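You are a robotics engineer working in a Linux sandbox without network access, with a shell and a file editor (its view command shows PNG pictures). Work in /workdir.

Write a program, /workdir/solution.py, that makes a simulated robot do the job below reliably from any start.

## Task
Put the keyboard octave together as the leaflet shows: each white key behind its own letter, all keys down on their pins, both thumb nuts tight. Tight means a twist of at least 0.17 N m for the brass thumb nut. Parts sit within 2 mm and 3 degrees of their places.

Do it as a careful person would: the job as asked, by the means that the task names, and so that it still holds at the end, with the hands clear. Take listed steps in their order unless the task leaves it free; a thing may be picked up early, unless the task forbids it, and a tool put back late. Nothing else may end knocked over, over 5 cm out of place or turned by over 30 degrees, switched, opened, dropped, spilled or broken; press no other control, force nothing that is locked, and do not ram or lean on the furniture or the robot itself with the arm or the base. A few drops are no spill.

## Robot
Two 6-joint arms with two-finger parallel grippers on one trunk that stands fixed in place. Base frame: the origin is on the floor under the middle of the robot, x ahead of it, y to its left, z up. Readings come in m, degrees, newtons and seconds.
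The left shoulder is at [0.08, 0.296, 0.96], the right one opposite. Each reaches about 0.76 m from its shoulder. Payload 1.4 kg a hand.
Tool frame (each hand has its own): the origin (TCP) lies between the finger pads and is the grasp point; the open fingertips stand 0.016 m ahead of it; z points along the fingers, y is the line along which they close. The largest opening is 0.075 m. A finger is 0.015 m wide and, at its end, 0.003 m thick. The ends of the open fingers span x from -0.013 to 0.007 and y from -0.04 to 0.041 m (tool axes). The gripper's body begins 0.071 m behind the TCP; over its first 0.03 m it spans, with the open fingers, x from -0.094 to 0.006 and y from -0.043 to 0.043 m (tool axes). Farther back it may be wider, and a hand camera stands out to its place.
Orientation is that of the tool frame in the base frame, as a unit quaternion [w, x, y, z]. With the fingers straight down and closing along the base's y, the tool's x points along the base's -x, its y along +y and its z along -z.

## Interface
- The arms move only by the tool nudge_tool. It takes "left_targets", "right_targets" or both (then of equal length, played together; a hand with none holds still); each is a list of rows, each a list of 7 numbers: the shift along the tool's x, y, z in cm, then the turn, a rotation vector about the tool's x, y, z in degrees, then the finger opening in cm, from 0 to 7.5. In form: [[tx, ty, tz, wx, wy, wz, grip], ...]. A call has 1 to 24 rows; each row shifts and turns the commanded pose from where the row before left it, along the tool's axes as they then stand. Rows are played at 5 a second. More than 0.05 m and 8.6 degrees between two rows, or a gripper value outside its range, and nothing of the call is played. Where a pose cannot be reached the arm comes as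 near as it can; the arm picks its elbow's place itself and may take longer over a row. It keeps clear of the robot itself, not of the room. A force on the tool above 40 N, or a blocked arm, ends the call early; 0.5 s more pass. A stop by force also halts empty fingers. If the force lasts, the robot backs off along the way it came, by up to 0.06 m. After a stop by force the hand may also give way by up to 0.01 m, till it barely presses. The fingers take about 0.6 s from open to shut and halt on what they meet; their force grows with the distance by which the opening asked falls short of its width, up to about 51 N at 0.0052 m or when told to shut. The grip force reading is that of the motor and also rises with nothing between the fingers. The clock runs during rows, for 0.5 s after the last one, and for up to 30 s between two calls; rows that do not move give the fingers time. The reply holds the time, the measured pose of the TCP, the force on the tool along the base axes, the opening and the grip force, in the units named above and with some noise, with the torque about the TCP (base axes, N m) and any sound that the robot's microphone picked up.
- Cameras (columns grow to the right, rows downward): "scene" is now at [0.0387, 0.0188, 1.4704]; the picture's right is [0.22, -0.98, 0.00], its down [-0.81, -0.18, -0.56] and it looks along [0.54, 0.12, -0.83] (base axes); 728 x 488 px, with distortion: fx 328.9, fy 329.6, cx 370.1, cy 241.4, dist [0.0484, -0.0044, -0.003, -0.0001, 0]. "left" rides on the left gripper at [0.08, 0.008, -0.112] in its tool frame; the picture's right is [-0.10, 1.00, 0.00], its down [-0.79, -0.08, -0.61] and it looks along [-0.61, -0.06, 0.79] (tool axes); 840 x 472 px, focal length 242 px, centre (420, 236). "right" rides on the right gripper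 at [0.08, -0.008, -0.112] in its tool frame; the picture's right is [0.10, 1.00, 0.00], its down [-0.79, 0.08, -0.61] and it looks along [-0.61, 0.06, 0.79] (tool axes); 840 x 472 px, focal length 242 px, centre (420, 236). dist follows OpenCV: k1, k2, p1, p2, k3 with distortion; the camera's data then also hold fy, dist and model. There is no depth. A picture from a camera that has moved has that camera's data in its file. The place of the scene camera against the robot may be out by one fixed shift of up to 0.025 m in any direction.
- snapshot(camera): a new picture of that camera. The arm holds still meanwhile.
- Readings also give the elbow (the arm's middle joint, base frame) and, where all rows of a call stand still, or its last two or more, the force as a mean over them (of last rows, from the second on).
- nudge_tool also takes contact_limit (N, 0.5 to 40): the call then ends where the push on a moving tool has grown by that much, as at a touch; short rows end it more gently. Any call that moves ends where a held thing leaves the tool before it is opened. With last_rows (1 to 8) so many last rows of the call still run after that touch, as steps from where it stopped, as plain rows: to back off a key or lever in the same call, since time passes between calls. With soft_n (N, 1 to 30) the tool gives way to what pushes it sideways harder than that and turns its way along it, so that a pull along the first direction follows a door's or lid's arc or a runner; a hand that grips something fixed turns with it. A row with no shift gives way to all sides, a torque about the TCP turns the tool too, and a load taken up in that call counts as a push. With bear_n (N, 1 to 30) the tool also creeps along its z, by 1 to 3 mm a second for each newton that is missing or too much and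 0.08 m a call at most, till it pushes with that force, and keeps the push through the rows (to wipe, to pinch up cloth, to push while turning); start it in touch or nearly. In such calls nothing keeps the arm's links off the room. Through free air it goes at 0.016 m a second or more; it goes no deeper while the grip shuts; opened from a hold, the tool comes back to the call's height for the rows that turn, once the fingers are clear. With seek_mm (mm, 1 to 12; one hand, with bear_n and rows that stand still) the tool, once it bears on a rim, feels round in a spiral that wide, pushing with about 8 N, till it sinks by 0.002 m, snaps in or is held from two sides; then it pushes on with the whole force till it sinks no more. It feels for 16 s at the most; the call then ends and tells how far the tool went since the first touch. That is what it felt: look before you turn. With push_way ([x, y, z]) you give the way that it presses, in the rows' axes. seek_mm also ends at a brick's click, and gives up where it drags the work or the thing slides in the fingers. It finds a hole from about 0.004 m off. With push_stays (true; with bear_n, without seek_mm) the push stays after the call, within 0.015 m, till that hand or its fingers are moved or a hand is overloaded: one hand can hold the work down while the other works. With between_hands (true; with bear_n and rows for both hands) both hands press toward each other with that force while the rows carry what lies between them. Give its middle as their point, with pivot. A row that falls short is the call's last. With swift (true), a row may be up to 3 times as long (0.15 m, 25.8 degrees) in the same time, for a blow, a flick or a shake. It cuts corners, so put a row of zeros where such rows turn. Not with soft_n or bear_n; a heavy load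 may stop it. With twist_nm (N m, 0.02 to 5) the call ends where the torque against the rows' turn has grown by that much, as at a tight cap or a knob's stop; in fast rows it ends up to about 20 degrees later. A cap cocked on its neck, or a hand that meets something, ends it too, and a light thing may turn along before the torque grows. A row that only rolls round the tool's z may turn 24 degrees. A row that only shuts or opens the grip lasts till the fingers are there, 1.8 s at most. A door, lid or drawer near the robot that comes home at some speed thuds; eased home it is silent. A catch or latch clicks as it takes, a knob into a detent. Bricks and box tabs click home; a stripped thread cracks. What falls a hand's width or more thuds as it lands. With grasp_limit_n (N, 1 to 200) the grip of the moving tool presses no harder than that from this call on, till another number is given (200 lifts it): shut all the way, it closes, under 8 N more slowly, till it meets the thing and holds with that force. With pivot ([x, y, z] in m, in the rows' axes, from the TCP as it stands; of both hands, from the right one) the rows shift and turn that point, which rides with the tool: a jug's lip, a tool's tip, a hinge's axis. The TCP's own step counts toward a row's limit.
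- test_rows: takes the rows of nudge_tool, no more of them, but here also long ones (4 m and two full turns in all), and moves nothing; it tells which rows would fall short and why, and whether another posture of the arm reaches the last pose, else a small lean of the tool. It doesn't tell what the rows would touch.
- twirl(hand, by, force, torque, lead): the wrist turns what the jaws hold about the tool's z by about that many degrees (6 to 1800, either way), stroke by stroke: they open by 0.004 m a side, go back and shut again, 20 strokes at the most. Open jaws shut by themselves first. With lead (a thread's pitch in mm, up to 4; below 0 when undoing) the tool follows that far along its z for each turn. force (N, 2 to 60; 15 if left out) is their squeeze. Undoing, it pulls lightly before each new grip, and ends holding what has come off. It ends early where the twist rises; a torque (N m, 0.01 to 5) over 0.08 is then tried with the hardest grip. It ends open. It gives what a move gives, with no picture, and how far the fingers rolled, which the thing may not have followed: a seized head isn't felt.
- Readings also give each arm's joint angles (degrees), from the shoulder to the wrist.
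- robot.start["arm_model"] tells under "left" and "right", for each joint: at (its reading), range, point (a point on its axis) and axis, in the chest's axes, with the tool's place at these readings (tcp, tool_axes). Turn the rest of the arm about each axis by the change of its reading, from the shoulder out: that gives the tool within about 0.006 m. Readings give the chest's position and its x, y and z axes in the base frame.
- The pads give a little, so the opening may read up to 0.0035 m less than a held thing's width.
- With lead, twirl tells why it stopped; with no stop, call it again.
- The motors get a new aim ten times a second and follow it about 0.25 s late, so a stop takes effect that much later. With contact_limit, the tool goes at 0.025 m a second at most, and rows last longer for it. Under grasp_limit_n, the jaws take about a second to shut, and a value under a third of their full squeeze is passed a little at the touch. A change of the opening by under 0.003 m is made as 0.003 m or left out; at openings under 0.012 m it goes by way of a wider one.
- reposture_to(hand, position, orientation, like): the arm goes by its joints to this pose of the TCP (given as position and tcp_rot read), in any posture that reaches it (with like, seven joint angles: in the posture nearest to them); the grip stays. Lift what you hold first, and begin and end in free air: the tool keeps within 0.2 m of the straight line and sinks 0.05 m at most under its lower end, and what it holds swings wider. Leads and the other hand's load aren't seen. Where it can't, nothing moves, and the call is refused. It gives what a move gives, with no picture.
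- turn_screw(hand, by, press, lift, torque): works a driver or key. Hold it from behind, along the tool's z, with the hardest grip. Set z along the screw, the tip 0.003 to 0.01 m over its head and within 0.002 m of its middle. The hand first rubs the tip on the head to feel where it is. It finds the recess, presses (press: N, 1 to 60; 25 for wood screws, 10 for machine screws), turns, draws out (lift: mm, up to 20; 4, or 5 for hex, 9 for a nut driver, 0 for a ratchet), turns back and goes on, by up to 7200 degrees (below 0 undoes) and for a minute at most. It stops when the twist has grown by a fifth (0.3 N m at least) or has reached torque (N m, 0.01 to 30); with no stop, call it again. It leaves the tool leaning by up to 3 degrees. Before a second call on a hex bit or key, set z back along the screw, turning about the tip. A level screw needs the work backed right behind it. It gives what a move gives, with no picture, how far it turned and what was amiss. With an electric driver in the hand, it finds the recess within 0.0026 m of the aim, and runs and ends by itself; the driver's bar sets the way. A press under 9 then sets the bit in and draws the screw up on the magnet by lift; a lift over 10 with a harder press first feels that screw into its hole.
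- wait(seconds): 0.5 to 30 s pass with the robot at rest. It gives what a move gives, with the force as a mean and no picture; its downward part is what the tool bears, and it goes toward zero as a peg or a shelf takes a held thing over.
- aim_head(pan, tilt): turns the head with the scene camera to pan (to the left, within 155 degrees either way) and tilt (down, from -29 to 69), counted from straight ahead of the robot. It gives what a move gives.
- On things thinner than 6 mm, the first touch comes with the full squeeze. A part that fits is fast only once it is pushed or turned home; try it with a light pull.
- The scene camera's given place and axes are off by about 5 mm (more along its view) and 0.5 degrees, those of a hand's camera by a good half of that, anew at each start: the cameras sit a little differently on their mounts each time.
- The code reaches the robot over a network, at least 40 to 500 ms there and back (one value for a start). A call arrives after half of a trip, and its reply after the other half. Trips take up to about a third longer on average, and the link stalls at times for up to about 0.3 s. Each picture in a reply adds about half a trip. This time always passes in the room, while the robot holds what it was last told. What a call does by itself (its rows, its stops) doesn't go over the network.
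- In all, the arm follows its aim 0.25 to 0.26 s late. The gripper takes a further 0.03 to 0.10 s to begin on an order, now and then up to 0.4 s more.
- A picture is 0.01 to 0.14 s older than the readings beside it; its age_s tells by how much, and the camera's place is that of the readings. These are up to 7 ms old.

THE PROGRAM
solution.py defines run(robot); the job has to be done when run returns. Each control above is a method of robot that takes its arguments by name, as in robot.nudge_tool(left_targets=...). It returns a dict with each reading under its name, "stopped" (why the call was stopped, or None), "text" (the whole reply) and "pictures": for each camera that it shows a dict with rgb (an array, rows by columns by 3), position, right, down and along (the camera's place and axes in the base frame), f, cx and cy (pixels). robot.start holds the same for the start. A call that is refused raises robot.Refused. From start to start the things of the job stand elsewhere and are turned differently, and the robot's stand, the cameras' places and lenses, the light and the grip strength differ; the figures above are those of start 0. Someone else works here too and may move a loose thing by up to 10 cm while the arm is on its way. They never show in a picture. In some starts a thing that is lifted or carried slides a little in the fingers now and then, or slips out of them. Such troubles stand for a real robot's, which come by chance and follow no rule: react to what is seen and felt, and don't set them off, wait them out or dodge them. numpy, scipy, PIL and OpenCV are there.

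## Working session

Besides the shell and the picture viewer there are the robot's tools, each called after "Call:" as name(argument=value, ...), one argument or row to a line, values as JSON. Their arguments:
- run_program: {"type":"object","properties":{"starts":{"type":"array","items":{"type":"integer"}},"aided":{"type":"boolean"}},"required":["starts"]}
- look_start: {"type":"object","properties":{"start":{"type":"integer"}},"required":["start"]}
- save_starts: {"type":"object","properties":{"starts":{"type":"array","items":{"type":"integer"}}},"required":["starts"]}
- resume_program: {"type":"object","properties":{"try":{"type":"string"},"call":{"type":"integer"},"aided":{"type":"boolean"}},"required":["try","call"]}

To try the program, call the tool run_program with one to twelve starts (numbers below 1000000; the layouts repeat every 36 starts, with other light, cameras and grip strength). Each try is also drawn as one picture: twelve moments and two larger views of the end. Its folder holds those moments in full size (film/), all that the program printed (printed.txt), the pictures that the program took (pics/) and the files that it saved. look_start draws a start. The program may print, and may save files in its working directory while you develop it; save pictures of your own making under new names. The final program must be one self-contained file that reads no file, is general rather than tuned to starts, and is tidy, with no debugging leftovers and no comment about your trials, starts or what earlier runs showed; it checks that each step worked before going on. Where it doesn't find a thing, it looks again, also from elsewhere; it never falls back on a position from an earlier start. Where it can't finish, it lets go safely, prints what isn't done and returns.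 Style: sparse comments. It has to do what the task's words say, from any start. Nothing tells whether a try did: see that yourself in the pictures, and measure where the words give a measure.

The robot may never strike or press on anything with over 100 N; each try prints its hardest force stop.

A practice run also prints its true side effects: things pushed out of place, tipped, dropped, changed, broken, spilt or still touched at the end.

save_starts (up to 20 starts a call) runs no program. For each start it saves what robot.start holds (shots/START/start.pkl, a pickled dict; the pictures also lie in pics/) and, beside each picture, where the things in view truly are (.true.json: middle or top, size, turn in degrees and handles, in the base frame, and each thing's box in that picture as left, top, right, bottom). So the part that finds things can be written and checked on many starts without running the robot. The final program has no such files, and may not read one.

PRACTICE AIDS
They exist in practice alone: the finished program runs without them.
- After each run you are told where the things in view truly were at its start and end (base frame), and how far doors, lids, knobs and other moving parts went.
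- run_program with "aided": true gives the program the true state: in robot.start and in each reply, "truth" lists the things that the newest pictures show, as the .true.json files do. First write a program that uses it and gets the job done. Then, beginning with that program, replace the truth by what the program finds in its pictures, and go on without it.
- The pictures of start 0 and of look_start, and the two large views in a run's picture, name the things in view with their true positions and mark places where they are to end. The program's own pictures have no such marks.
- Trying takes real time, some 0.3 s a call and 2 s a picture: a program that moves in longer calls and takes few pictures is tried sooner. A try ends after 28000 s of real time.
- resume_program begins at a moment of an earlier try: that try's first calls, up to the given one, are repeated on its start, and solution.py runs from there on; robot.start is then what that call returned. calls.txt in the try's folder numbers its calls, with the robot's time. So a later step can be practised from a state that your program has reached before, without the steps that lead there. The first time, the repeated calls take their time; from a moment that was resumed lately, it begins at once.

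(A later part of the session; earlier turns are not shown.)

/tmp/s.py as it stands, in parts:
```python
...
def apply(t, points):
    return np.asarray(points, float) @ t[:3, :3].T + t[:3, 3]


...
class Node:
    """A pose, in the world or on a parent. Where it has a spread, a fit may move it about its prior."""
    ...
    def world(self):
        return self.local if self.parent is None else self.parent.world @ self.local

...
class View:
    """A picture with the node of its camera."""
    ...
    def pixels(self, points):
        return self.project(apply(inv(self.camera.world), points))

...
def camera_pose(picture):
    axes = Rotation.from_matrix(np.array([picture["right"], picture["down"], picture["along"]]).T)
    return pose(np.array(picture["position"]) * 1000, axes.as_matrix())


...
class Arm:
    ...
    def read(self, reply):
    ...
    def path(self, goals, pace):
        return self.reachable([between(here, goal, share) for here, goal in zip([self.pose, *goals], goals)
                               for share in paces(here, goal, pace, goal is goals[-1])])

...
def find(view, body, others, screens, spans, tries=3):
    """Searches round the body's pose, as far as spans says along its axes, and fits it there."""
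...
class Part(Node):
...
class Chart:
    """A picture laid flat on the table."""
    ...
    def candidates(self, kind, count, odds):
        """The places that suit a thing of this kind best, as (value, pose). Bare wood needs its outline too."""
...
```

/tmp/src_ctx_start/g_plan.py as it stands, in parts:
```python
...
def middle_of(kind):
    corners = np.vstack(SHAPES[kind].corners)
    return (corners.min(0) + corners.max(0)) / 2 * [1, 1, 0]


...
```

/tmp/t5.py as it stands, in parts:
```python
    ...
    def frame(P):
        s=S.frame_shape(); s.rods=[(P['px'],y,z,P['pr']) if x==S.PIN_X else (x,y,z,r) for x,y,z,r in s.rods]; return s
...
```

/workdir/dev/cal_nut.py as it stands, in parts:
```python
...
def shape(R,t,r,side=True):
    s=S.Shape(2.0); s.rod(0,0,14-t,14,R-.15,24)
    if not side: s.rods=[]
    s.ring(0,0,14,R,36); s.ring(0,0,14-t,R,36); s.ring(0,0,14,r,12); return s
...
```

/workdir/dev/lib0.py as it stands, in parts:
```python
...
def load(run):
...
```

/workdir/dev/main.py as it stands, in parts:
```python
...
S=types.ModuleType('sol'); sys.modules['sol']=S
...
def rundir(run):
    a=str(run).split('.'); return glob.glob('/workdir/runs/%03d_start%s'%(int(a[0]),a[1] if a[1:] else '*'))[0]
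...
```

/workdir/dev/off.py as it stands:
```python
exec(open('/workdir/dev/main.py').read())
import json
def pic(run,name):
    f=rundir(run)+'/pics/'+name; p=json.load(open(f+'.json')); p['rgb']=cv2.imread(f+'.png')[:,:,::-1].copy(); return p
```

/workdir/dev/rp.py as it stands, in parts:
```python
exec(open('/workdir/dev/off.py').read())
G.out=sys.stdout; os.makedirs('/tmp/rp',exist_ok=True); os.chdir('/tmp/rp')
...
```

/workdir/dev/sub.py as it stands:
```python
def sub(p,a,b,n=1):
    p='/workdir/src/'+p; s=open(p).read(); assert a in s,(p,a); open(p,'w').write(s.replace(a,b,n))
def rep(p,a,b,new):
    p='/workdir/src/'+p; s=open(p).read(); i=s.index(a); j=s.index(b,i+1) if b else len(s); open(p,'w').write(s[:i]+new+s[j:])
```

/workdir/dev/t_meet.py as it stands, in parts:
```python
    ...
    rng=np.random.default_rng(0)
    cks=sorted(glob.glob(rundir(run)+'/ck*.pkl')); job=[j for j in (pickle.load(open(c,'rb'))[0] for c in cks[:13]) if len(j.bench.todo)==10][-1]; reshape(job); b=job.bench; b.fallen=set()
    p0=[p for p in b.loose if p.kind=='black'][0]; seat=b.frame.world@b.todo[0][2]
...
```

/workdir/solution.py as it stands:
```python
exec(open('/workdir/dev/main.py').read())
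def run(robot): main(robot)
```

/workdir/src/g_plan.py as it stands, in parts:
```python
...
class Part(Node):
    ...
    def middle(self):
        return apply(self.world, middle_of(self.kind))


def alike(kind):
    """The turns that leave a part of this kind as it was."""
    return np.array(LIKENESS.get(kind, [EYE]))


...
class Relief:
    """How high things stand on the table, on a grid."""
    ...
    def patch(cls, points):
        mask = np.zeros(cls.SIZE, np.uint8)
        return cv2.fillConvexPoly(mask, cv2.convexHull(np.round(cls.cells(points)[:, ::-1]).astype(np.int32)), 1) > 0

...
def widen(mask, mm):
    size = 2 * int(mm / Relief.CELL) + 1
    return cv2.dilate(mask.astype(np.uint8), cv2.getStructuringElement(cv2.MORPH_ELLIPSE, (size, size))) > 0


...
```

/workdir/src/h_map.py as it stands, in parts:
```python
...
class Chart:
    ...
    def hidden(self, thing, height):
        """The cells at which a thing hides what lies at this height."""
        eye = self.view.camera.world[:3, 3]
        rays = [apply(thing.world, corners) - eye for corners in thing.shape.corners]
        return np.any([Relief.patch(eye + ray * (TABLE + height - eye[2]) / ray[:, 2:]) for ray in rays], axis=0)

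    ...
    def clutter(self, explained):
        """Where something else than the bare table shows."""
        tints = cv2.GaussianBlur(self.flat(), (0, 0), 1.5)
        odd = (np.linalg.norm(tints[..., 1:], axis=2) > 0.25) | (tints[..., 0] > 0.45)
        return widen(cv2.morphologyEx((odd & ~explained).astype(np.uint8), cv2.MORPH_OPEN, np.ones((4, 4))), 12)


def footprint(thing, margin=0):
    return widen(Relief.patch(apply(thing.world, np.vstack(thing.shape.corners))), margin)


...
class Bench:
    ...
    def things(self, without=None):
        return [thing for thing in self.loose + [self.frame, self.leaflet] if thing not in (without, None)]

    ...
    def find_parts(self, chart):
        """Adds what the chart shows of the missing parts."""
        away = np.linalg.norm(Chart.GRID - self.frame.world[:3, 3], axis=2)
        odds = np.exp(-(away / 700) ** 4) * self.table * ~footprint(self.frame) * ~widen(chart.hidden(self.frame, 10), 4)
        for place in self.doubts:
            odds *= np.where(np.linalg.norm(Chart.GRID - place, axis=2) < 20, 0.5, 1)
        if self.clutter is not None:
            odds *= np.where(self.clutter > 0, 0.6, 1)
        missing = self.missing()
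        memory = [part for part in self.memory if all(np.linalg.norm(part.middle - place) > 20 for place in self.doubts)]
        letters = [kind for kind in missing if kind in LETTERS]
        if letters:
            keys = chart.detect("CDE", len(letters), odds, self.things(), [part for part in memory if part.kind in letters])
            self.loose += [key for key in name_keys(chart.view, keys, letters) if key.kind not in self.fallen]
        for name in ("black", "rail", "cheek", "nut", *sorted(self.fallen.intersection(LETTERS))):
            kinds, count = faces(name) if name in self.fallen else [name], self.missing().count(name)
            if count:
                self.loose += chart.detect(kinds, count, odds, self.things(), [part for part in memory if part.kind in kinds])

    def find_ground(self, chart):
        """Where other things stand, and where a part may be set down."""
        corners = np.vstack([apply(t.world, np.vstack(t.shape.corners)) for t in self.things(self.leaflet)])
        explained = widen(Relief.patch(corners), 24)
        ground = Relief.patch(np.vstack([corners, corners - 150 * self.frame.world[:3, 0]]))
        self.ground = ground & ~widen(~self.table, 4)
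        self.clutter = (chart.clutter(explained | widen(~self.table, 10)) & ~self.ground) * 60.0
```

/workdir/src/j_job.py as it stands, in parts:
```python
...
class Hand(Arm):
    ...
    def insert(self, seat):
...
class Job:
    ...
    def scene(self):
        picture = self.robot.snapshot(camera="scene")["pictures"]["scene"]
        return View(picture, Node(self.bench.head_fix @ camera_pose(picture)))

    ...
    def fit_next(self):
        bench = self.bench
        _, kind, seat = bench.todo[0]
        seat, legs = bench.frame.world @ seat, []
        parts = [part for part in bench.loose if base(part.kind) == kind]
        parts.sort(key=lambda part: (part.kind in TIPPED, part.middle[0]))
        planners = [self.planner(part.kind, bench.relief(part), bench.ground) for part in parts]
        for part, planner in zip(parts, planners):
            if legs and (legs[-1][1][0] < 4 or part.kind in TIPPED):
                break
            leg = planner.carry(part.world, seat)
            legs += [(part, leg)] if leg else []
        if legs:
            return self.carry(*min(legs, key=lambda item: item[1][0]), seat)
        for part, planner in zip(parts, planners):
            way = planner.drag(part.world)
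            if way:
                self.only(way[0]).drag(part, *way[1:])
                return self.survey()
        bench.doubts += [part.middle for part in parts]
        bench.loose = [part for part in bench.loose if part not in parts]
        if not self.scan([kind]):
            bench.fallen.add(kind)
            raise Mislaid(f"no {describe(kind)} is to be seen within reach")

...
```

View /tmp/a.png

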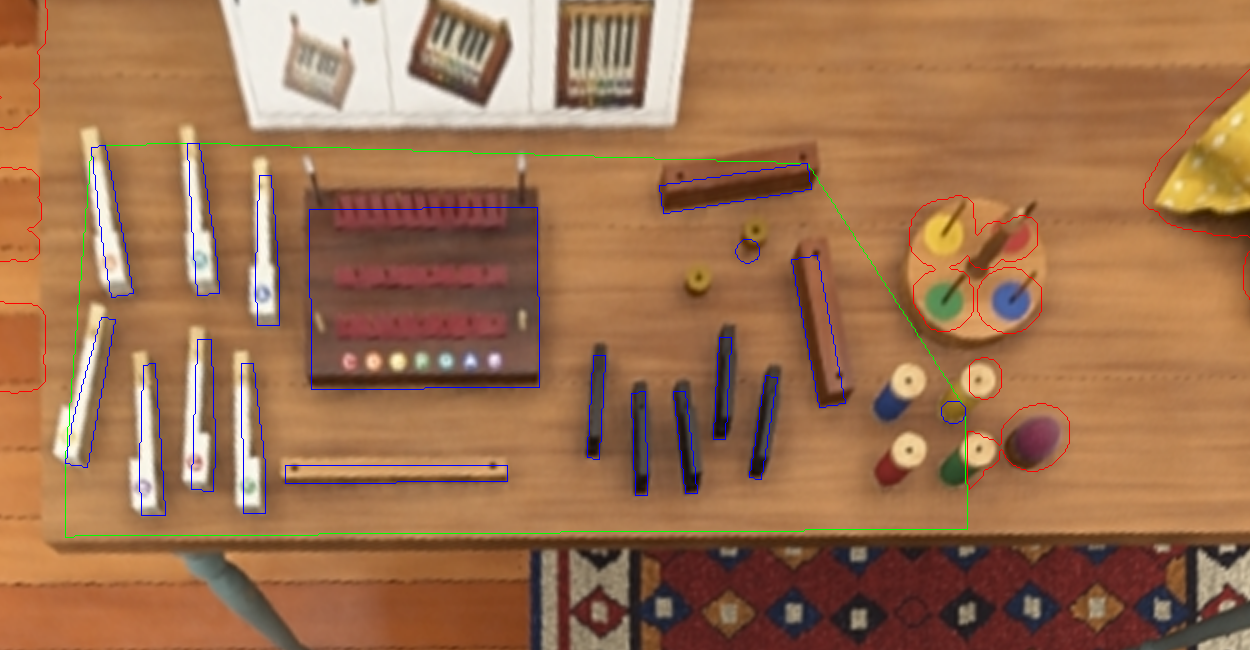

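```bash
cd /workdir && ls shots | tr '\n' ' '; echo; ls dev; for r in runs/0{33,35,38,40}_start*; do echo -n "$(basename $r) "; grep -m1 "survey=" $r/trace.txt | grep -o "nut([^)]*)[0-9.]*\|missing.*" | tr '\n' ' '; echo -n " | picked: "; grep "carry nut" $r/trace.txt | grep -o "nut[/12]*([^)]*)[0-9.]*" | tr '\n' ' '; echo; done
```

```text
0 1 10 11 12 13 14 15 16 17 18 19 2 20 21 22 23 24 25 26 27 28 29 3 30 31 32 33 34 35 36 37 4 46 47 5 51 52 57 6 62 65 7 8 88 9 
__pycache__
aims.py
armerr.py
armfit.py
ba0.py
cal.py
cal_black.py
cal_finger.py
cal_frame.py
cal_nut.py
cal_parts.py
cal_parts2.py
cal_parts3.py
cal_parts4.py
cal_parts5.py
cal_pins.py
crop.py
drift.py
drift2.py
dv.py
ex.py
exp32.py
exp34.py
held31.pkl
layouts.pkl
lib0.py
main.py
mk_held.py
mkck.py
mon.sh
off.py
parts7d.pkl
parts7e.pkl
replay.py
resight.py
rp.py
rt.py
scenes.py
sh.py
sh2.py
simplan.py
stats.py
steps.py
stray.py
sub.py
t_bias.py
t_held.py
t_held2.py
t_map.py
t_meet.py
t_miss.py
t_plan.py
t_scene.py
t_sight.py
t_stud.py
t_tip0.py
t_tip1.py
t_tip2.py
t_tip3.py
t_tip4.py
t_tip5.py
t_tip6.py
t_turn.py
tipdata.py
tr.sh
truthfit.py
views16.pkl
wd.py
wd2.py
033_start22  | picked: 
033_start23  | picked: 
033_start24  | picked: 
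033_start25  | picked: 
033_start26  | picked: 
033_start27  | picked: 
033_start28  | picked: 
033_start29  | picked: 
033_start30  | picked: 
033_start31  | picked: 
033_start32  | picked: 
033_start33  | picked: 
035_start34 nut(447,-308,0)0.65 nut(508,-314,0)0.62 missing []  | picked: nut(447,-308,0)0.63 nut(508,-314,0)0.61 
035_start35 nut(465,-343,0)0.60 nut(595,-327,0)0.54 missing []  | picked: nut(466,-343,0)0.60 nut(595,-327,0)0.52 
035_start36 nut(610,-142,0)0.53 nut(655,-200,0)0.21 missing []  | picked: nut(576,-175,0)0.50 nut(403,-41,39)0.00 nut(641,-211,0)0.45 
035_start37 nut(561,-233,0)0.63 nut(642,-180,0)0.58 missing []  | picked: nut(561,-233,0)0.63 nut(642,-180,0)0.53 
035_start38 nut(488,-288,0)0.59 nut(535,-369,0)0.51 missing []  | picked: nut(488,-288,0)0.58 nut(535,-369,0)0.49 
035_start39 nut(582,-279,0)0.58 nut(711,-265,0)0.55 missing []  | picked: nut(582,-279,0)0.55 nut(710,-265,0)0.50 
035_start40 nut(448,-198,0)0.63 nut(536,-125,0)0.58 missing []  | picked: nut(449,-198,0)0.61 nut(536,-124,0)0.57 
035_start41 nut(438,-211,0)0.56 nut(634,-156,0)0.42 missing []  | picked: nut(438,-211,0)0.56 nut(633,-156,0)0.38 
035_start42 nut(517,-302,0)0.47 nut(606,-362,-1)0.36 missing []  | picked: nut(516,-302,0)0.39 nut(606,-362,-1)0.32 
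035_start43 nut(387,-238,0)0.65 nut(406,-290,0)0.60 missing []  | picked: nut(387,-238,0)0.65 nut(406,-290,0)0.58 
035_start44 nut(540,-218,0)0.58 nut(613,-210,0)0.46 missing []  | picked: nut(540,-218,0)0.55 nut(320,23,40)0.00 nut(613,-210,0)0.47 
035_start45 nut(501,-275,0)0.55 nut(572,-323,0)0.43 missing []  | picked: nut(501,-276,0)0.52 nut(571,-323,0)0.43 
038_start58 nut(572,-265,0)0.58 nut(496,-379,0)0.57 missing []  | picked: nut(496,-380,0)0.55 nut(489,-289,0)0.59 nut(570,-265,0)0.58 
038_start59 nut(570,-273,0)0.57 nut(559,-350,1)0.53 missing []  | picked: nut(560,-350,0)0.50 nut(570,-273,0)0.56 
038_start60 nut(407,-189,0)0.62 nut(498,-226,0)0.56 missing []  | picked: nut(407,-189,0)0.62 nut(407,-190,0)0.59 nut(498,-226,0)0.53 
038_start61 nut(432,-313,1)0.56 nut(531,-308,0)0.47 missing []  | picked: nut(432,-313,0)0.53 nut(530,-308,0)0.50 
038_start62 nut(499,-332,0)0.58 nut(535,-381,0)0.57 missing []  | picked: nut(499,-332,0)0.59 nut(535,-382,0)0.51 
038_start63 nut(579,-253,0)0.62 nut(605,-366,0)0.45 missing []  | picked: 
038_start64 nut(500,-306,0)0.60 nut(621,-282,0)0.54 missing []  | picked: nut(500,-306,0)0.57 nut(621,-282,0)0.53 
038_start65 nut(575,-411,0)0.48 nut(635,-415,0)0.36 missing []  | picked: nut(575,-411,0)0.46 nut(636,-416,0)0.32 
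038_start83 nut(545,-240,0)0.62 nut(619,-340,0)0.49 missing []  | picked: nut(545,-240,0)0.59 nut(618,-340,0)0.45 
038_start87 nut(601,-246,0)0.51 nut(740,-183,0)0.31 missing []  | picked: 
038_start88 nut(573,-219,0)0.61 nut(640,-242,0)0.54 missing []  | picked: 
038_start93 nut(598,-175,0)0.65 nut(668,-227,0)0.52 missing []  | picked: nut(598,-174,0)0.62 nut(403,-73,59)0.00 nut(668,-227,1)0.45 nut/2(640,-100,0)0.38 nut(640,-100,-79)0.38 nut/2(642,-99,0)0.33 nut(642,-99,-79)0.33 
040_start66 nut(442,-369,0)0.60 nut(612,-280,0)0.40 missing []  | picked: nut(442,-369,0)0.60 nut(611,-280,-1)0.36 
040_start67 nut(569,-341,0)0.57 nut(676,-336,0)0.51 missing []  | picked: nut(569,-341,0)0.56 nut(676,-336,0)0.46 
040_start68 nut(518,-86,1)0.63 nut(520,-226,0)0.58 missing []  | picked: nut(518,-86,0)0.61 nut(520,-226,0)0.59 
040_start69 nut(498,-116,0)0.65 nut(530,-167,0)0.64 missing []  | picked: nut(498,-115,0)0.63 nut(530,-167,0)0.60 
040_start70 nut(417,-309,0)0.60 nut(478,-314,0)0.58 missing []  | picked: nut(478,-314,0)0.58 nut(417,-309,0)0.58 
040_start71 nut(457,-352,0)0.62 nut(586,-337,0)0.56 missing []  | picked: nut(457,-352,0)0.62 nut(586,-337,0)0.53 
040_start72 nut(648,-218,1)0.30 nut(487,-424,0)0.16 missing []  | picked: nut(609,-166,0)0.38 nut(385,-58,0)0.00 nut(638,-212,1)0.31 
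040_start73 nut(541,-242,0)0.59 nut(622,-190,0)0.37 missing []  | picked: nut(541,-242,0)0.58 nut(370,-89,79)0.00 nut(621,-189,0)0.33 
040_start74 nut(503,-280,0)0.58 nut(551,-361,0)0.56 missing []  | picked: nut(503,-280,0)0.59 nut(551,-361,0)0.55 
040_start75 nut(601,-270,1)0.53 nut(729,-254,0)0.20 missing []  | picked: nut(601,-270,0)0.53 nut(402,-104,-19)0.00 nut(725,-254,0)0.28 nut(518,-167,60)0.00 
040_start76 nut(463,-188,0)0.69 nut(550,-114,0)0.57 missing []  | picked: nut(463,-187,0)0.67 nut(550,-113,0)0.56 
040_start77 nut(427,-224,0)0.64 nut(623,-170,0)0.56 missing []  | picked: nut(427,-224,0)0.62 nut(289,-9,100)0.00 nut(622,-169,0)0.55 grep: runs/033_start22/trace.txt: No such file or directory
grep: runs/033_start22/trace.txt: No such file or directory
grep: runs/033_start23/trace.txt: No such file or directory
grep: runs/033_start23/trace.txt: No such file or directory
grep: runs/033_start24/trace.txt: No such file or directory
grep: runs/033_start24/trace.txt: No such file or directory
grep: runs/033_start25/trace.txt: No such file or directory
grep: runs/033_start25/trace.txt: No such file or directory
grep: runs/033_start26/trace.txt: No such file or directory
grep: runs/033_start26/trace.txt: No such file or directory
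grep: runs/033_start27/trace.txt: No such file or directory
grep: runs/033_start27/trace.txt: No such file or directory
grep: runs/033_start28/trace.txt: No such file or directory
grep: runs/033_start28/trace.txt: No such file or directory
grep: runs/033_start29/trace.txt: No such file or directory
grep: runs/033_start29/trace.txt: No such file or directory
grep: runs/033_start30/trace.txt: No such file or directory
grep: runs/033_start30/trace.txt: No such file or directory
grep: runs/033_start31/trace.txt: No such file or directory
grep: runs/033_start31/trace.txt: No such file or directory
grep: runs/033_start32/trace.txt: No such file or directory
grep: runs/033_start32/trace.txt: No such file or directory
grep: runs/033_start33/trace.txt: No such file or directory
grep: runs/033_start33/trace.txt: No such file or directory
```

```bash
cd /workdir && cat > /tmp/g2.py <<'E'
exec(open('/workdir/dev/off.py').read())
run=sys.argv[1]
d=rundir(run); ck=sorted(glob.glob(d+'/ck*.pkl'))[0]
job,n=pickle.load(open(ck,'rb')); b=job.bench
for nm in ('006_scene','025_scene'):
  p=pic(run,nm)
  for hf in (S.EYE,b.head_fix):
    v=S.View(p,S.Node(hf@S.camera_pose(p))); ch=S.Chart(v)
    for val,pl in ch.candidates('nut',6,b.table*1.0):
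        q=S.Part('nut',pl); q.sigma=S.ON_TABLE
        S.find(v,q,[],[],[(6,1),(3,1),(0,0),(0,0),(0,0),(3,1.5)],1)
        print(nm,'%.2f'%val,pl[:2,3],q.local[:2,3],'%.2f %.1f'%(q.score,q.seen))
    print()
print(b.head_fix[:3,3])
E
python /tmp/g2.py 40.72; cat dev/t_map.py | head -50
```

```text
006_scene 0.67 [ 490. -422.] [ 488.88 -424.28] 0.57 5.8
006_scene 0.62 [ 614. -168.] [ 609.92 -167.1 ] 0.71 3.4
006_scene 0.58 [ 660. -224.] [ 651.94 -220.22] 0.74 3.1
006_scene 0.36 [ 582. -760.] [ 589.2  -757.07] 0.37 9.9
006_scene 0.35 [ 644. -760.] [ 642.03 -758.6 ] 0.52 8.8
006_scene 0.35 [ 686. -650.] [ 682.32 -649.07] 0.40 6.8

006_scene 0.67 [ 488. -420.] [ 488.02 -421.56] 0.55 5.6
006_scene 0.62 [ 612. -168.] [ 607.89 -166.41] 0.74 3.4
006_scene 0.58 [ 658. -224.] [ 649.53 -222.23] 0.67 3.2
006_scene 0.40 [ 578. -760.] [ 588.65 -760.58] 0.41 10.5
006_scene 0.35 [ 684. -648.] [ 679.64 -647.52] 0.38 6.8
006_scene 0.30 [ 646. -412.] [ 652.43 -413.27] 0.67 4.7

025_scene 0.66 [ 490. -422.] [ 489.58 -423.73] 0.61 5.7
025_scene 0.62 [ 614. -168.] [ 611.26 -167.  ] 0.81 3.4
025_scene 0.59 [ 660. -224.] [ 651.86 -220.25] 0.75 3.1
025_scene 0.36 [ 582. -760.] [ 588.36 -756.72] 0.46 9.9
025_scene 0.35 [ 644. -760.] [ 642.24 -758.62] 0.48 9.0
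025_scene 0.34 [ 686. -650.] [ 682.38 -648.6 ] 0.36 7.1

025_scene 0.67 [ 488. -420.] [ 487.82 -421.81] 0.62 5.6
025_scene 0.62 [ 612. -168.] [ 609.26 -166.23] 0.81 3.4
025_scene 0.58 [ 658. -224.] [ 649.63 -222.48] 0.68 3.2
025_scene 0.39 [ 578. -760.] [ 587.85 -760.26] 0.42 10.0
025_scene 0.34 [ 684. -648.] [ 679.78 -646.81] 0.39 7.2
025_scene 0.30 [ 646. -412.] [ 652.49 -413.38] 0.66 4.7

[-2.06  0.9  -0.25]
exec(open('/workdir/dev/main.py').read())
LY=pickle.load(open('/workdir/dev/layouts.pkl','rb'))
class R:
    def __init__(s,st): s.start=st; s.aims=0
    def snapshot(s,camera): return s.start
    def aim_head(s,**k): s.aims+=1
G.out=open('/dev/null','w')
for s in map(int,sys.argv[1:]):
    t0=time.time()
    st=pickle.load(open('/workdir/shots/%d/start.pkl'%s,'rb')); c,F,tp=LY[s]
    r=R(st); job=S.Job(r)
    for h in job.hands: h.parked=True
    try: job.survey()
    except S.Trouble as e: print(s,e); continue
    b=job.bench; A=b.frame.world@S.inv(F); o='%d fr %.2f %s'%(s,b.frame.score,tw(S.inv(F)@b.frame.world)[[0,1,5]].round(0)); low={}
    for p in b.loose:
        d=[(np.linalg.norm(p.middle-S.apply(A@T,S.middle_of(p.kind))),S.wrap((S.heading(p.world)-S.heading(T))*len(S.alike(p.kind)))/len(S.alike(p.kind))) for k,T in tp if k!='frame' and (k==p.kind or(k in range(7) and p.kind==S.LETTERS[k]))]
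        dd,a=min(d) if d else (99,0)
        if dd>12 or abs(a)>8 and p.kind!='nut': o+=' X%s %.2f@%d,%d(%d,%d)'%(p.kind,p.merit,*S.apply(S.inv(F),p.middle)[:2],dd,a)
        elif p.kind not in S.LETTERS: low[p.kind]=min(low.get(p.kind,9),p.merit)
    print(o,'| miss',b.missing(),'|',' '.join('%s %.2f'%x for x in low.items()),'leaf',b.leaflet is not None,'%.0fs'%(time.time()-t0),flush=True)
```

```bash
cd /workdir && python - <<'E'
import sys; sys.path.insert(0,'/workdir/dev')
from sub import sub,rep
rep('h_map.py','''        corners = np.vstack([apply(t.world, np.vstack(t.shape.corners)) for t in self.things(self.leaflet)])''',None,'''        things = self.things(self.leaflet)
        corners = np.vstack([apply(t.world, np.vstack(t.shape.corners)) for t in things if not t.doubtful])
        field = Relief.patch(np.vstack([corners, corners - 150 * self.frame.world[:3, 0]])) & ~widen(~self.table, 4)
        explained = widen(np.any([chart.hidden(t, 0) for t in things], axis=0), 12) | widen(~self.table, 10)
        self.ground = field & ~chart.clutter(explained)
        self.clutter = (chart.clutter(explained | widen(Relief.patch(corners), 24)) & ~field) * 60.0
''')
sub('g_plan.py','''        return apply(self.world, middle_of(self.kind))
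''','''        return apply(self.world, middle_of(self.kind))

    @property
    def doubtful(self):
        """Whether it may be something else, or lie in another way."""
        return self.kind in TIPPED or self.kind != "frame" and 0 < self.merit < 0.25
''')
sub('j_job.py','''key=lambda part: (part.kind in TIPPED, part.middle[0]))''','''key=lambda part: (part.doubtful, part.middle[0]))''')
sub('j_job.py','''< 4 or part.kind in TIPPED):''','''< 4 or part.doubtful):''')
E
cat > /tmp/g3.py <<'E'
exec(open('/workdir/dev/off.py').read())
tiles=[]
for run in sys.argv[1:]:
    d=rundir(run); ck=sorted(glob.glob(d+'/ck*.pkl'))[0]
    job,n=pickle.load(open(ck,'rb')); b=job.bench
    name=sorted((os.path.basename(f)[:-4] for f in glob.glob(d+'/pics/*scene.png')),key=lambda n:int(n.split('_')[0]))
    p=pic(run,name[1]); v=S.View(p,S.Node(b.head_fix@S.camera_pose(p)))
    old=b.ground.sum(),(b.clutter>0).sum(); b.find_ground(S.Chart(v)); print(run,old,b.ground.sum(),(b.clutter>0).sum(),[ (t.kind,round(t.merit,2)) for t in b.things(b.leaflet) if t.doubtful])
    uv=v.pixels(S.Chart.GRID).astype(np.float32)
    img=cv2.remap(p['rgb'][:,:,::-1],uv,None,cv2.INTER_CUBIC)
    for m,c in((b.ground,(0,255,0)),(b.clutter>0,(0,0,255))):
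        cs,_=cv2.findContours(m.astype(np.uint8),cv2.RETR_LIST,cv2.CHAIN_APPROX_NONE); cv2.drawContours(img,cs,-1,c,1)
    tiles.append(img[::-1,::-1][100:400,50:700])
cv2.imwrite('/tmp/a.png',np.vstack([np.hstack(tiles[i:i+2]) for i in range(0,len(tiles),2)]))
E
python /tmp/g3.py 40.72 40.66 40.67 40.68 40.69 40.73 40.75 40.76
```

```text
40.72 (np.int64(79980), np.int64(29996)) 72134 32772 [('nut', np.float64(0.16))]
40.66 (np.int64(66402), np.int64(46095)) 66402 45099 []
40.67 (np.int64(66766), np.int64(24772)) 62346 23495 [('black', np.float64(0.15))]
40.68 (np.int64(75786), np.int64(23752)) 75786 22809 []
40.69 (np.int64(75818), np.int64(33693)) 75717 32397 []
40.73 (np.int64(73531), np.int64(23746)) 73531 23080 []
40.75 (np.int64(73841), np.int64(31751)) 72624 32840 [('nut', np.float64(0.2))]
40.76 (np.int64(75020), np.int64(34639)) 75020 33385 []
```

View /tmp/a.png

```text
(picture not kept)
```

```bash
cd /workdir && python - <<'E'
import sys; sys.path.insert(0,'/workdir/dev')
from sub import sub,rep
s=open('/workdir/src/h_map.py').read()
if 'A nut that was overlooked' not in s:
  sub('h_map.py','''[part for part in memory if part.kind in kinds])

''','''[part for part in memory if part.kind in kinds])
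        for part in self.loose:  # A nut that was overlooked at first has been noted as clutter.
            if part.kind == "nut" and not part.doubtful and self.clutter is not None and self.clutter[footprint(part)].all():
                self.clutter[footprint(part, 26)] = 0

''')
E
tail -32 src/h_map.py; grep -n -B6 -A6 "out of reach" runs/040_start72/trace.txt | cut -c1-220 | head -60; grep -n -B4 -A6 "another key" runs/040_start76/trace.txt | cut -c1-220 | head -24; for s in 69 75; do grep -n -B2 -A4 "make out" runs/040_start$s/trace.txt | cut -c1-120 | head -12; done
```

```text
                self.table &= chart.view.clear(Chart.GRID.reshape(-1, 3), [self.leaflet]).reshape(Relief.SIZE)

    def find_parts(self, chart):
        """Adds what the chart shows of the missing parts."""
        away = np.linalg.norm(Chart.GRID - self.frame.world[:3, 3], axis=2)
        odds = np.exp(-(away / 700) ** 4) * self.table * ~footprint(self.frame) * ~widen(chart.hidden(self.frame, 10), 4)
        for place in self.doubts:
            odds *= np.where(np.linalg.norm(Chart.GRID - place, axis=2) < 20, 0.5, 1)
        if self.clutter is not None:
            odds *= np.where(self.clutter > 0, 0.6, 1)
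        missing = self.missing()
        memory = [part for part in self.memory if all(np.linalg.norm(part.middle - place) > 20 for place in self.doubts)]
        letters = [kind for kind in missing if kind in LETTERS]
        if letters:
            keys = chart.detect("CDE", len(letters), odds, self.things(), [part for part in memory if part.kind in letters])
            self.loose += [key for key in name_keys(chart.view, keys, letters) if key.kind not in self.fallen]
        for name in ("black", "rail", "cheek", "nut", *sorted(self.fallen.intersection(LETTERS))):
            kinds, count = faces(name) if name in self.fallen else [name], self.missing().count(name)
            if count:
                self.loose += chart.detect(kinds, count, odds, self.things(), [part for part in memory if part.kind in kinds])
        for part in self.loose:  # A nut that was overlooked at first has been noted as clutter.
            if part.kind == "nut" and not part.doubtful and self.clutter is not None and self.clutter[footprint(part)].all():
                self.clutter[footprint(part, 26)] = 0

    def find_ground(self, chart):
        """Where other things stand, and where a part may be set down."""
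        things = self.things(self.leaflet)
        corners = np.vstack([apply(t.world, np.vstack(t.shape.corners)) for t in things if not t.doubtful])
        field = Relief.patch(np.vstack([corners, corners - 150 * self.frame.world[:3, 0]])) & ~widen(~self.table, 4)
        explained = widen(np.any([chart.hidden(t, 0) for t in things], axis=0), 12) | widen(~self.table, 10)
        self.ground = field & ~chart.clutter(explained)
        self.clutter = (chart.clutter(explained | widen(Relief.patch(corners), 24)) & ~field) * 60.0
407- 834 1403    locate= 1.00/128 fix [-1.75  0.44  2.45] yaw -130.3
408- 840 1411   pick= open 10.5 score 0.92 in hand [-0.57 -0.13  0.13 -0.02  0.82  0.1 ]
409- 840 1411   touch_down rail/1 [ 501.99 -240.57  740.    -10.97  -83.33  144.33]
410- 842 1416    take_bearings 
411- 842 1416    take_bearings= [0. 0. 0.] 0.89/53
412- 845 1422   touch_down= [-12.79  -7.62   0.99  -0.91   1.37   4.06] in hand [-0.55 -0.04  0.32 -0.03  1.17  0.13] 0.89
413: 846 1424   TEXT right hand out of reach, approached as far as the arm can: row 1 (row 1: the arm can't take that pose from this posture; short by 0.0 m and 4.0 degrees)
414: 847 1425  carry RAISED Stopped('the right arm stopped (out of reach)')
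415- 852 1436  survey= frame [469.62 118.32   1.25] 0.92 rail/1(515,-230,166)0.38 nut(609,-166,0)0.38 nut(638,-212,1)0.37 missing []
416- 852 1436  carry rail/1(515,-230,166)0.38 right cost 0.6 tilt 20 at [-4. -6. 13.] -> [ 459. -140.   54.]
417- 854 1450    locate= 0.60/154 fix [-5.    4.07  2.16] yaw -13.0
418- 856 1453    locate= 1.00/199 fix [-4.29  4.36  2.32] yaw -13.1
419- 860 1459   pick= open 10.9 score 0.90 in hand [-4.89 -0.16  2.47  0.02  0.49 -0.13]
420- 860 1459   touch_down rail/1 [ 458.66 -139.85  740.    -54.22  -31.3    54.22]
127- 248  409   sight=  fr 0.87
128- 248  409  inspect= [-0.01 -0.02  0.02  0.02  0.02 -0.03] 1.00
129- 248  409  checkpoint 248 11
130- 248  409  carry B(353,395,0)0.00 left cost 0.5 tilt 20 at [-25.   0.   4.] -> None
131: 250  414    locate RAISED Mislaid("the key B has another key's dot")
132: 250  414   pick RAISED Mislaid("the key B has another key's dot")
133: 250  414  carry RAISED Mislaid("the key B has another key's dot")
134- 254  425  survey= frame [474.38 119.13   0.07] 0.88 B(435,385,0)0.00 black(408,-56,-3)0.51 black(355,-100,-1)0.45 black(346,-138,-1)0.38 black(311,-180,-3)0.37 black(419,-253,-12)0.31 rail(330,85,103)0.58 cheek(617,
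135- 254  425  carry B(435,385,0)0.00 left cost 0.6 tilt 28 at [-23.   0.   4.] -> None
136- 256  444    locate= 1.00/95 fix [ 0.43 -1.53 -0.51] yaw 0.2
137- 258  446    locate= 0.99/99 fix [ 0.41 -1.6  -0.28] yaw 0.2
138- 262  452   pick= open 11.9 score 0.99 in hand [ 0.5   0.03 -0.06  0.01 -0.33  0.17]
139- 262  452   thread B
1-   5   10  survey= frame [550.   137.07   0.25] 0.90 B(411,408,-1)0.00 F(433,303,3)0.00 E(418,483,0)0.00 C(417,358,8)0
2:  19   59  calibrate RAISED Mislaid("the left camera doesn't make out the frame")
3-  20   59  survey= frame [550.07 137.09   0.25] 0.90 B(411,408,-1)0.00 A(629,300,-6)0.00 F(433,303,3)0.00 C(417,358,8)
4-  34  107  calibrate= left off [-0.63 -0.8   1.29 -1.71 -1.32 -0.27] base [-1.34 19.34 -0.17  0.09 -0.2  -0.11]
5-  35  107  checkpoint 35 17
6-  50  145  calibrate= right off [-0.06 -0.59  1.75  1.1  -0.23  0.48] base [11.57 14.08 -2.85 -0.07 -0.14 -0.08]
2-  19   65  calibrate= left off [-0.84  2.69 -2.54  4.21 -2.16  2.31] base [20.94  2.59  5.1   0.19  0.19 -0.13]
3-  20   65  checkpoint 20 17
4:  35  107  calibrate RAISED Mislaid("the right camera doesn't make out the frame")
5-  36  107  survey= frame [620.85  63.33   0.46] 0.90 E(526,421,25)0.00 G(771,286,9)0.00 F(499,232,0)0.00 A(694,216,-5)
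6-  51  162  calibrate= right off [-1.09  2.69 -3.64  5.28 -0.9  -1.92] base [19.18 -4.17  4.2   0.25  0.23  0.18]
7-  52  162  checkpoint 52 17
8-  52  162  carry rail(425,83,86)0.56 left cost 11.1 tilt 20 at [-55.   0.   4.] -> [644. 344. -15.]
```

```bash
cd /workdir && for r in runs/040_start*; do echo "$(basename $r): $(awk '/ tighten /{printf "| "} /wrench=/{printf "%s ", $4} /inspect=/{last=$0} /tighten=/{gsub(/[\[\]]/," ",last); split(last,a," "); printf "z=%s ", a[6]}' $r/trace.txt)"; done; grep -c "sits badly" runs/040_start*/trace.txt | tr '\n' ' '
```

```text
040_start66: | 0.37 0.40 z=0.01 | 0.45 0.33 z=0.28 
040_start67: | | | 0.34 0.34 z=0.38 | 0.39 0.32 z=-0.65 
040_start68: | 0.36 0.39 z=-0.25 | 0.41 0.39 z=-0.27 
040_start69: | 0.34 0.38 z=-0.01 | 0.35 0.33 z=-0.09 
040_start70: | 0.45 0.34 z=-0.01 | 0.40 0.47 z=-1.11 
040_start71: | 0.06 0.34 0.40 z=-0.16 | 0.36 0.33 z=-0.45 
040_start72: | 0.34 0.33 z=-0.99 | 0.39 0.35 z=-0. 
040_start73: | 0.33 0.36 z=-0.17 | 0.33 0.39 z=0.53 
040_start74: | 0.43 0.41 z=0.01 | 0.34 0.33 z=0.49 
040_start75: | 0.49 0.32 z=-0.01 | 0.42 0.35 z=0.12 
040_start76: | 0.34 0.40 z=0.52 | 0.33 0.37 z=-0.1 
040_start77: | 0.45 0.36 z=-0.55 | 0.38 0.33 z=-0.66 
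runs/040_start66/trace.txt:0 runs/040_start67/trace.txt:0 runs/040_start68/trace.txt:0 runs/040_start69/trace.txt:0 runs/040_start70/trace.txt:0 runs/040_start71/trace.txt:0 runs/040_start72/trace.txt:0 runs/040_start73/trace.txt:0 runs/040_start74/trace.txt:0 runs/040_start75/trace.txt:0 runs/040_start76/trace.txt:0 runs/040_start77/trace.txt:0 
```

```bash
cd /workdir && mkdir -p bak/c041 && cp src/*.py bak/c041/ && cat src/*.py > solution.py && python -m py_compile solution.py && head -30 solution.py && grep -n "open(\|pickle\|imwrite\|print(" solution.py; grep -n "#" solution.py | grep -v -- "-----" | cut -c1-170; timeout 120 python dev/t_map.py 0 5 11 2>&1 | tail -5
```

```text
"""Assembles the keyboard octave. Lengths are in mm and poses are 4 x 4 matrices unless a name says otherwise."""
from contextlib import suppress
from functools import lru_cache

import cv2
import numpy as np
from scipy.optimize import linear_sum_assignment
from scipy.spatial import ConvexHull, cKDTree
from scipy.spatial.transform import Rotation

TABLE = 740.0
EYE = np.eye(4)
UP = np.array([0.0, 0.0, 1.0])


class Trouble(Exception):
    """A step did not work."""


# ---------------------------------------------------------------- geometry

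def rot(vector):
    return cv2.Rodrigues(np.asarray(vector, float))[0]


def rotvec(matrix):
    return Rotation.from_matrix(matrix).as_rotvec()


def pose(place=(0, 0, 0), axes=None):
1507:            odds = odds * ~footprint(thing, 4)
1539:def footprint(thing, margin=0):
1547:    return Relief.sample(footprint(b), a.world[None], body_points(a.kind) * [1, 0.5, 1])[0].mean() > 0.4
1680:        odds = np.exp(-(away / 700) ** 4) * self.table * ~footprint(self.frame) * ~widen(chart.hidden(self.frame, 10), 4)
1696:            if part.kind == "nut" and not part.doubtful and self.clutter is not None and self.clutter[footprint(part)].all():
1697:                self.clutter[footprint(part, 26)] = 0
1950:            self.bench.ground = self.bench.ground & ~footprint(Part(kind, place))
2477:            if x == here[0, 3] or bench.table[footprint(goal)].all():
2509:                print(f"Looking again: {trouble}.")
2537:        print("The keyboard octave is together, and both thumb nuts are tight.")
2540:        print(f"Stopped because {trouble}. Not done: {', '.join(name for name, _, _ in seats()[job.done:])}.")
179:# x runs to the back of the keyboard and y to its left. A part's origin lies under its rear hole.
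358:GLARE = -0.17  # pixels by which an edge seems to lie toward its dark side
359:ROUGHNESS = 0.3  # mm by which a shape may be out for each pixel that an edge may be out
712:FRICTION = np.array([0.4, 1.5, 1.0, 1.1, 0.85, 0.75])  # degrees by which a moving joint trails its aim
713:SHAKE = np.array([0.13, 0.05, 0.05, 0.05, 0.05, 0.05])  # degrees by which a small step may be out
1695:        for part in self.loose:  # A nut that was overlooked at first has been noted as clutter.
1721:NEAREST = 450.0  # x to which the frame is drawn
1722:STUD_OFFSET = 0.65  # mm by which a stud lies nearer and farther out than it seems when only the keys beside it show
0 fr 0.91 [4. 9. 0.] XG 0.00@132,234(47,-3) Xnut 0.57@56,-319(74,0) | miss ['D', 'E'] | black 0.38 rail 0.74 cheek 0.40 nut 0.62 leaf True 27s
5 fr 0.70 [-22.  -9.   0.] XD 0.00@-137,211(196,5) XC 0.00@146,-19(364,-89) Xblack 0.15@83,345(573,-178) Xblack 0.12@-93,-219(32,9) Xblack 0.09@-42,313(498,-172) Xcheek 0.13@-146,188(399,2) Xcheek 0.10@-192,-279(224,0) Xblack 0.09@20,131(356,-164) Xblack 0.09@13,150(369,-151) | miss ['nut'] | rail 0.58 nut 0.44 leaf True 23s
11 fr 0.95 [ -1. -21.  -0.] Xnut 0.51@19,-347(125,-2) | miss [] | black 0.30 rail 0.69 cheek 0.36 nut 0.61 leaf True 16s
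```

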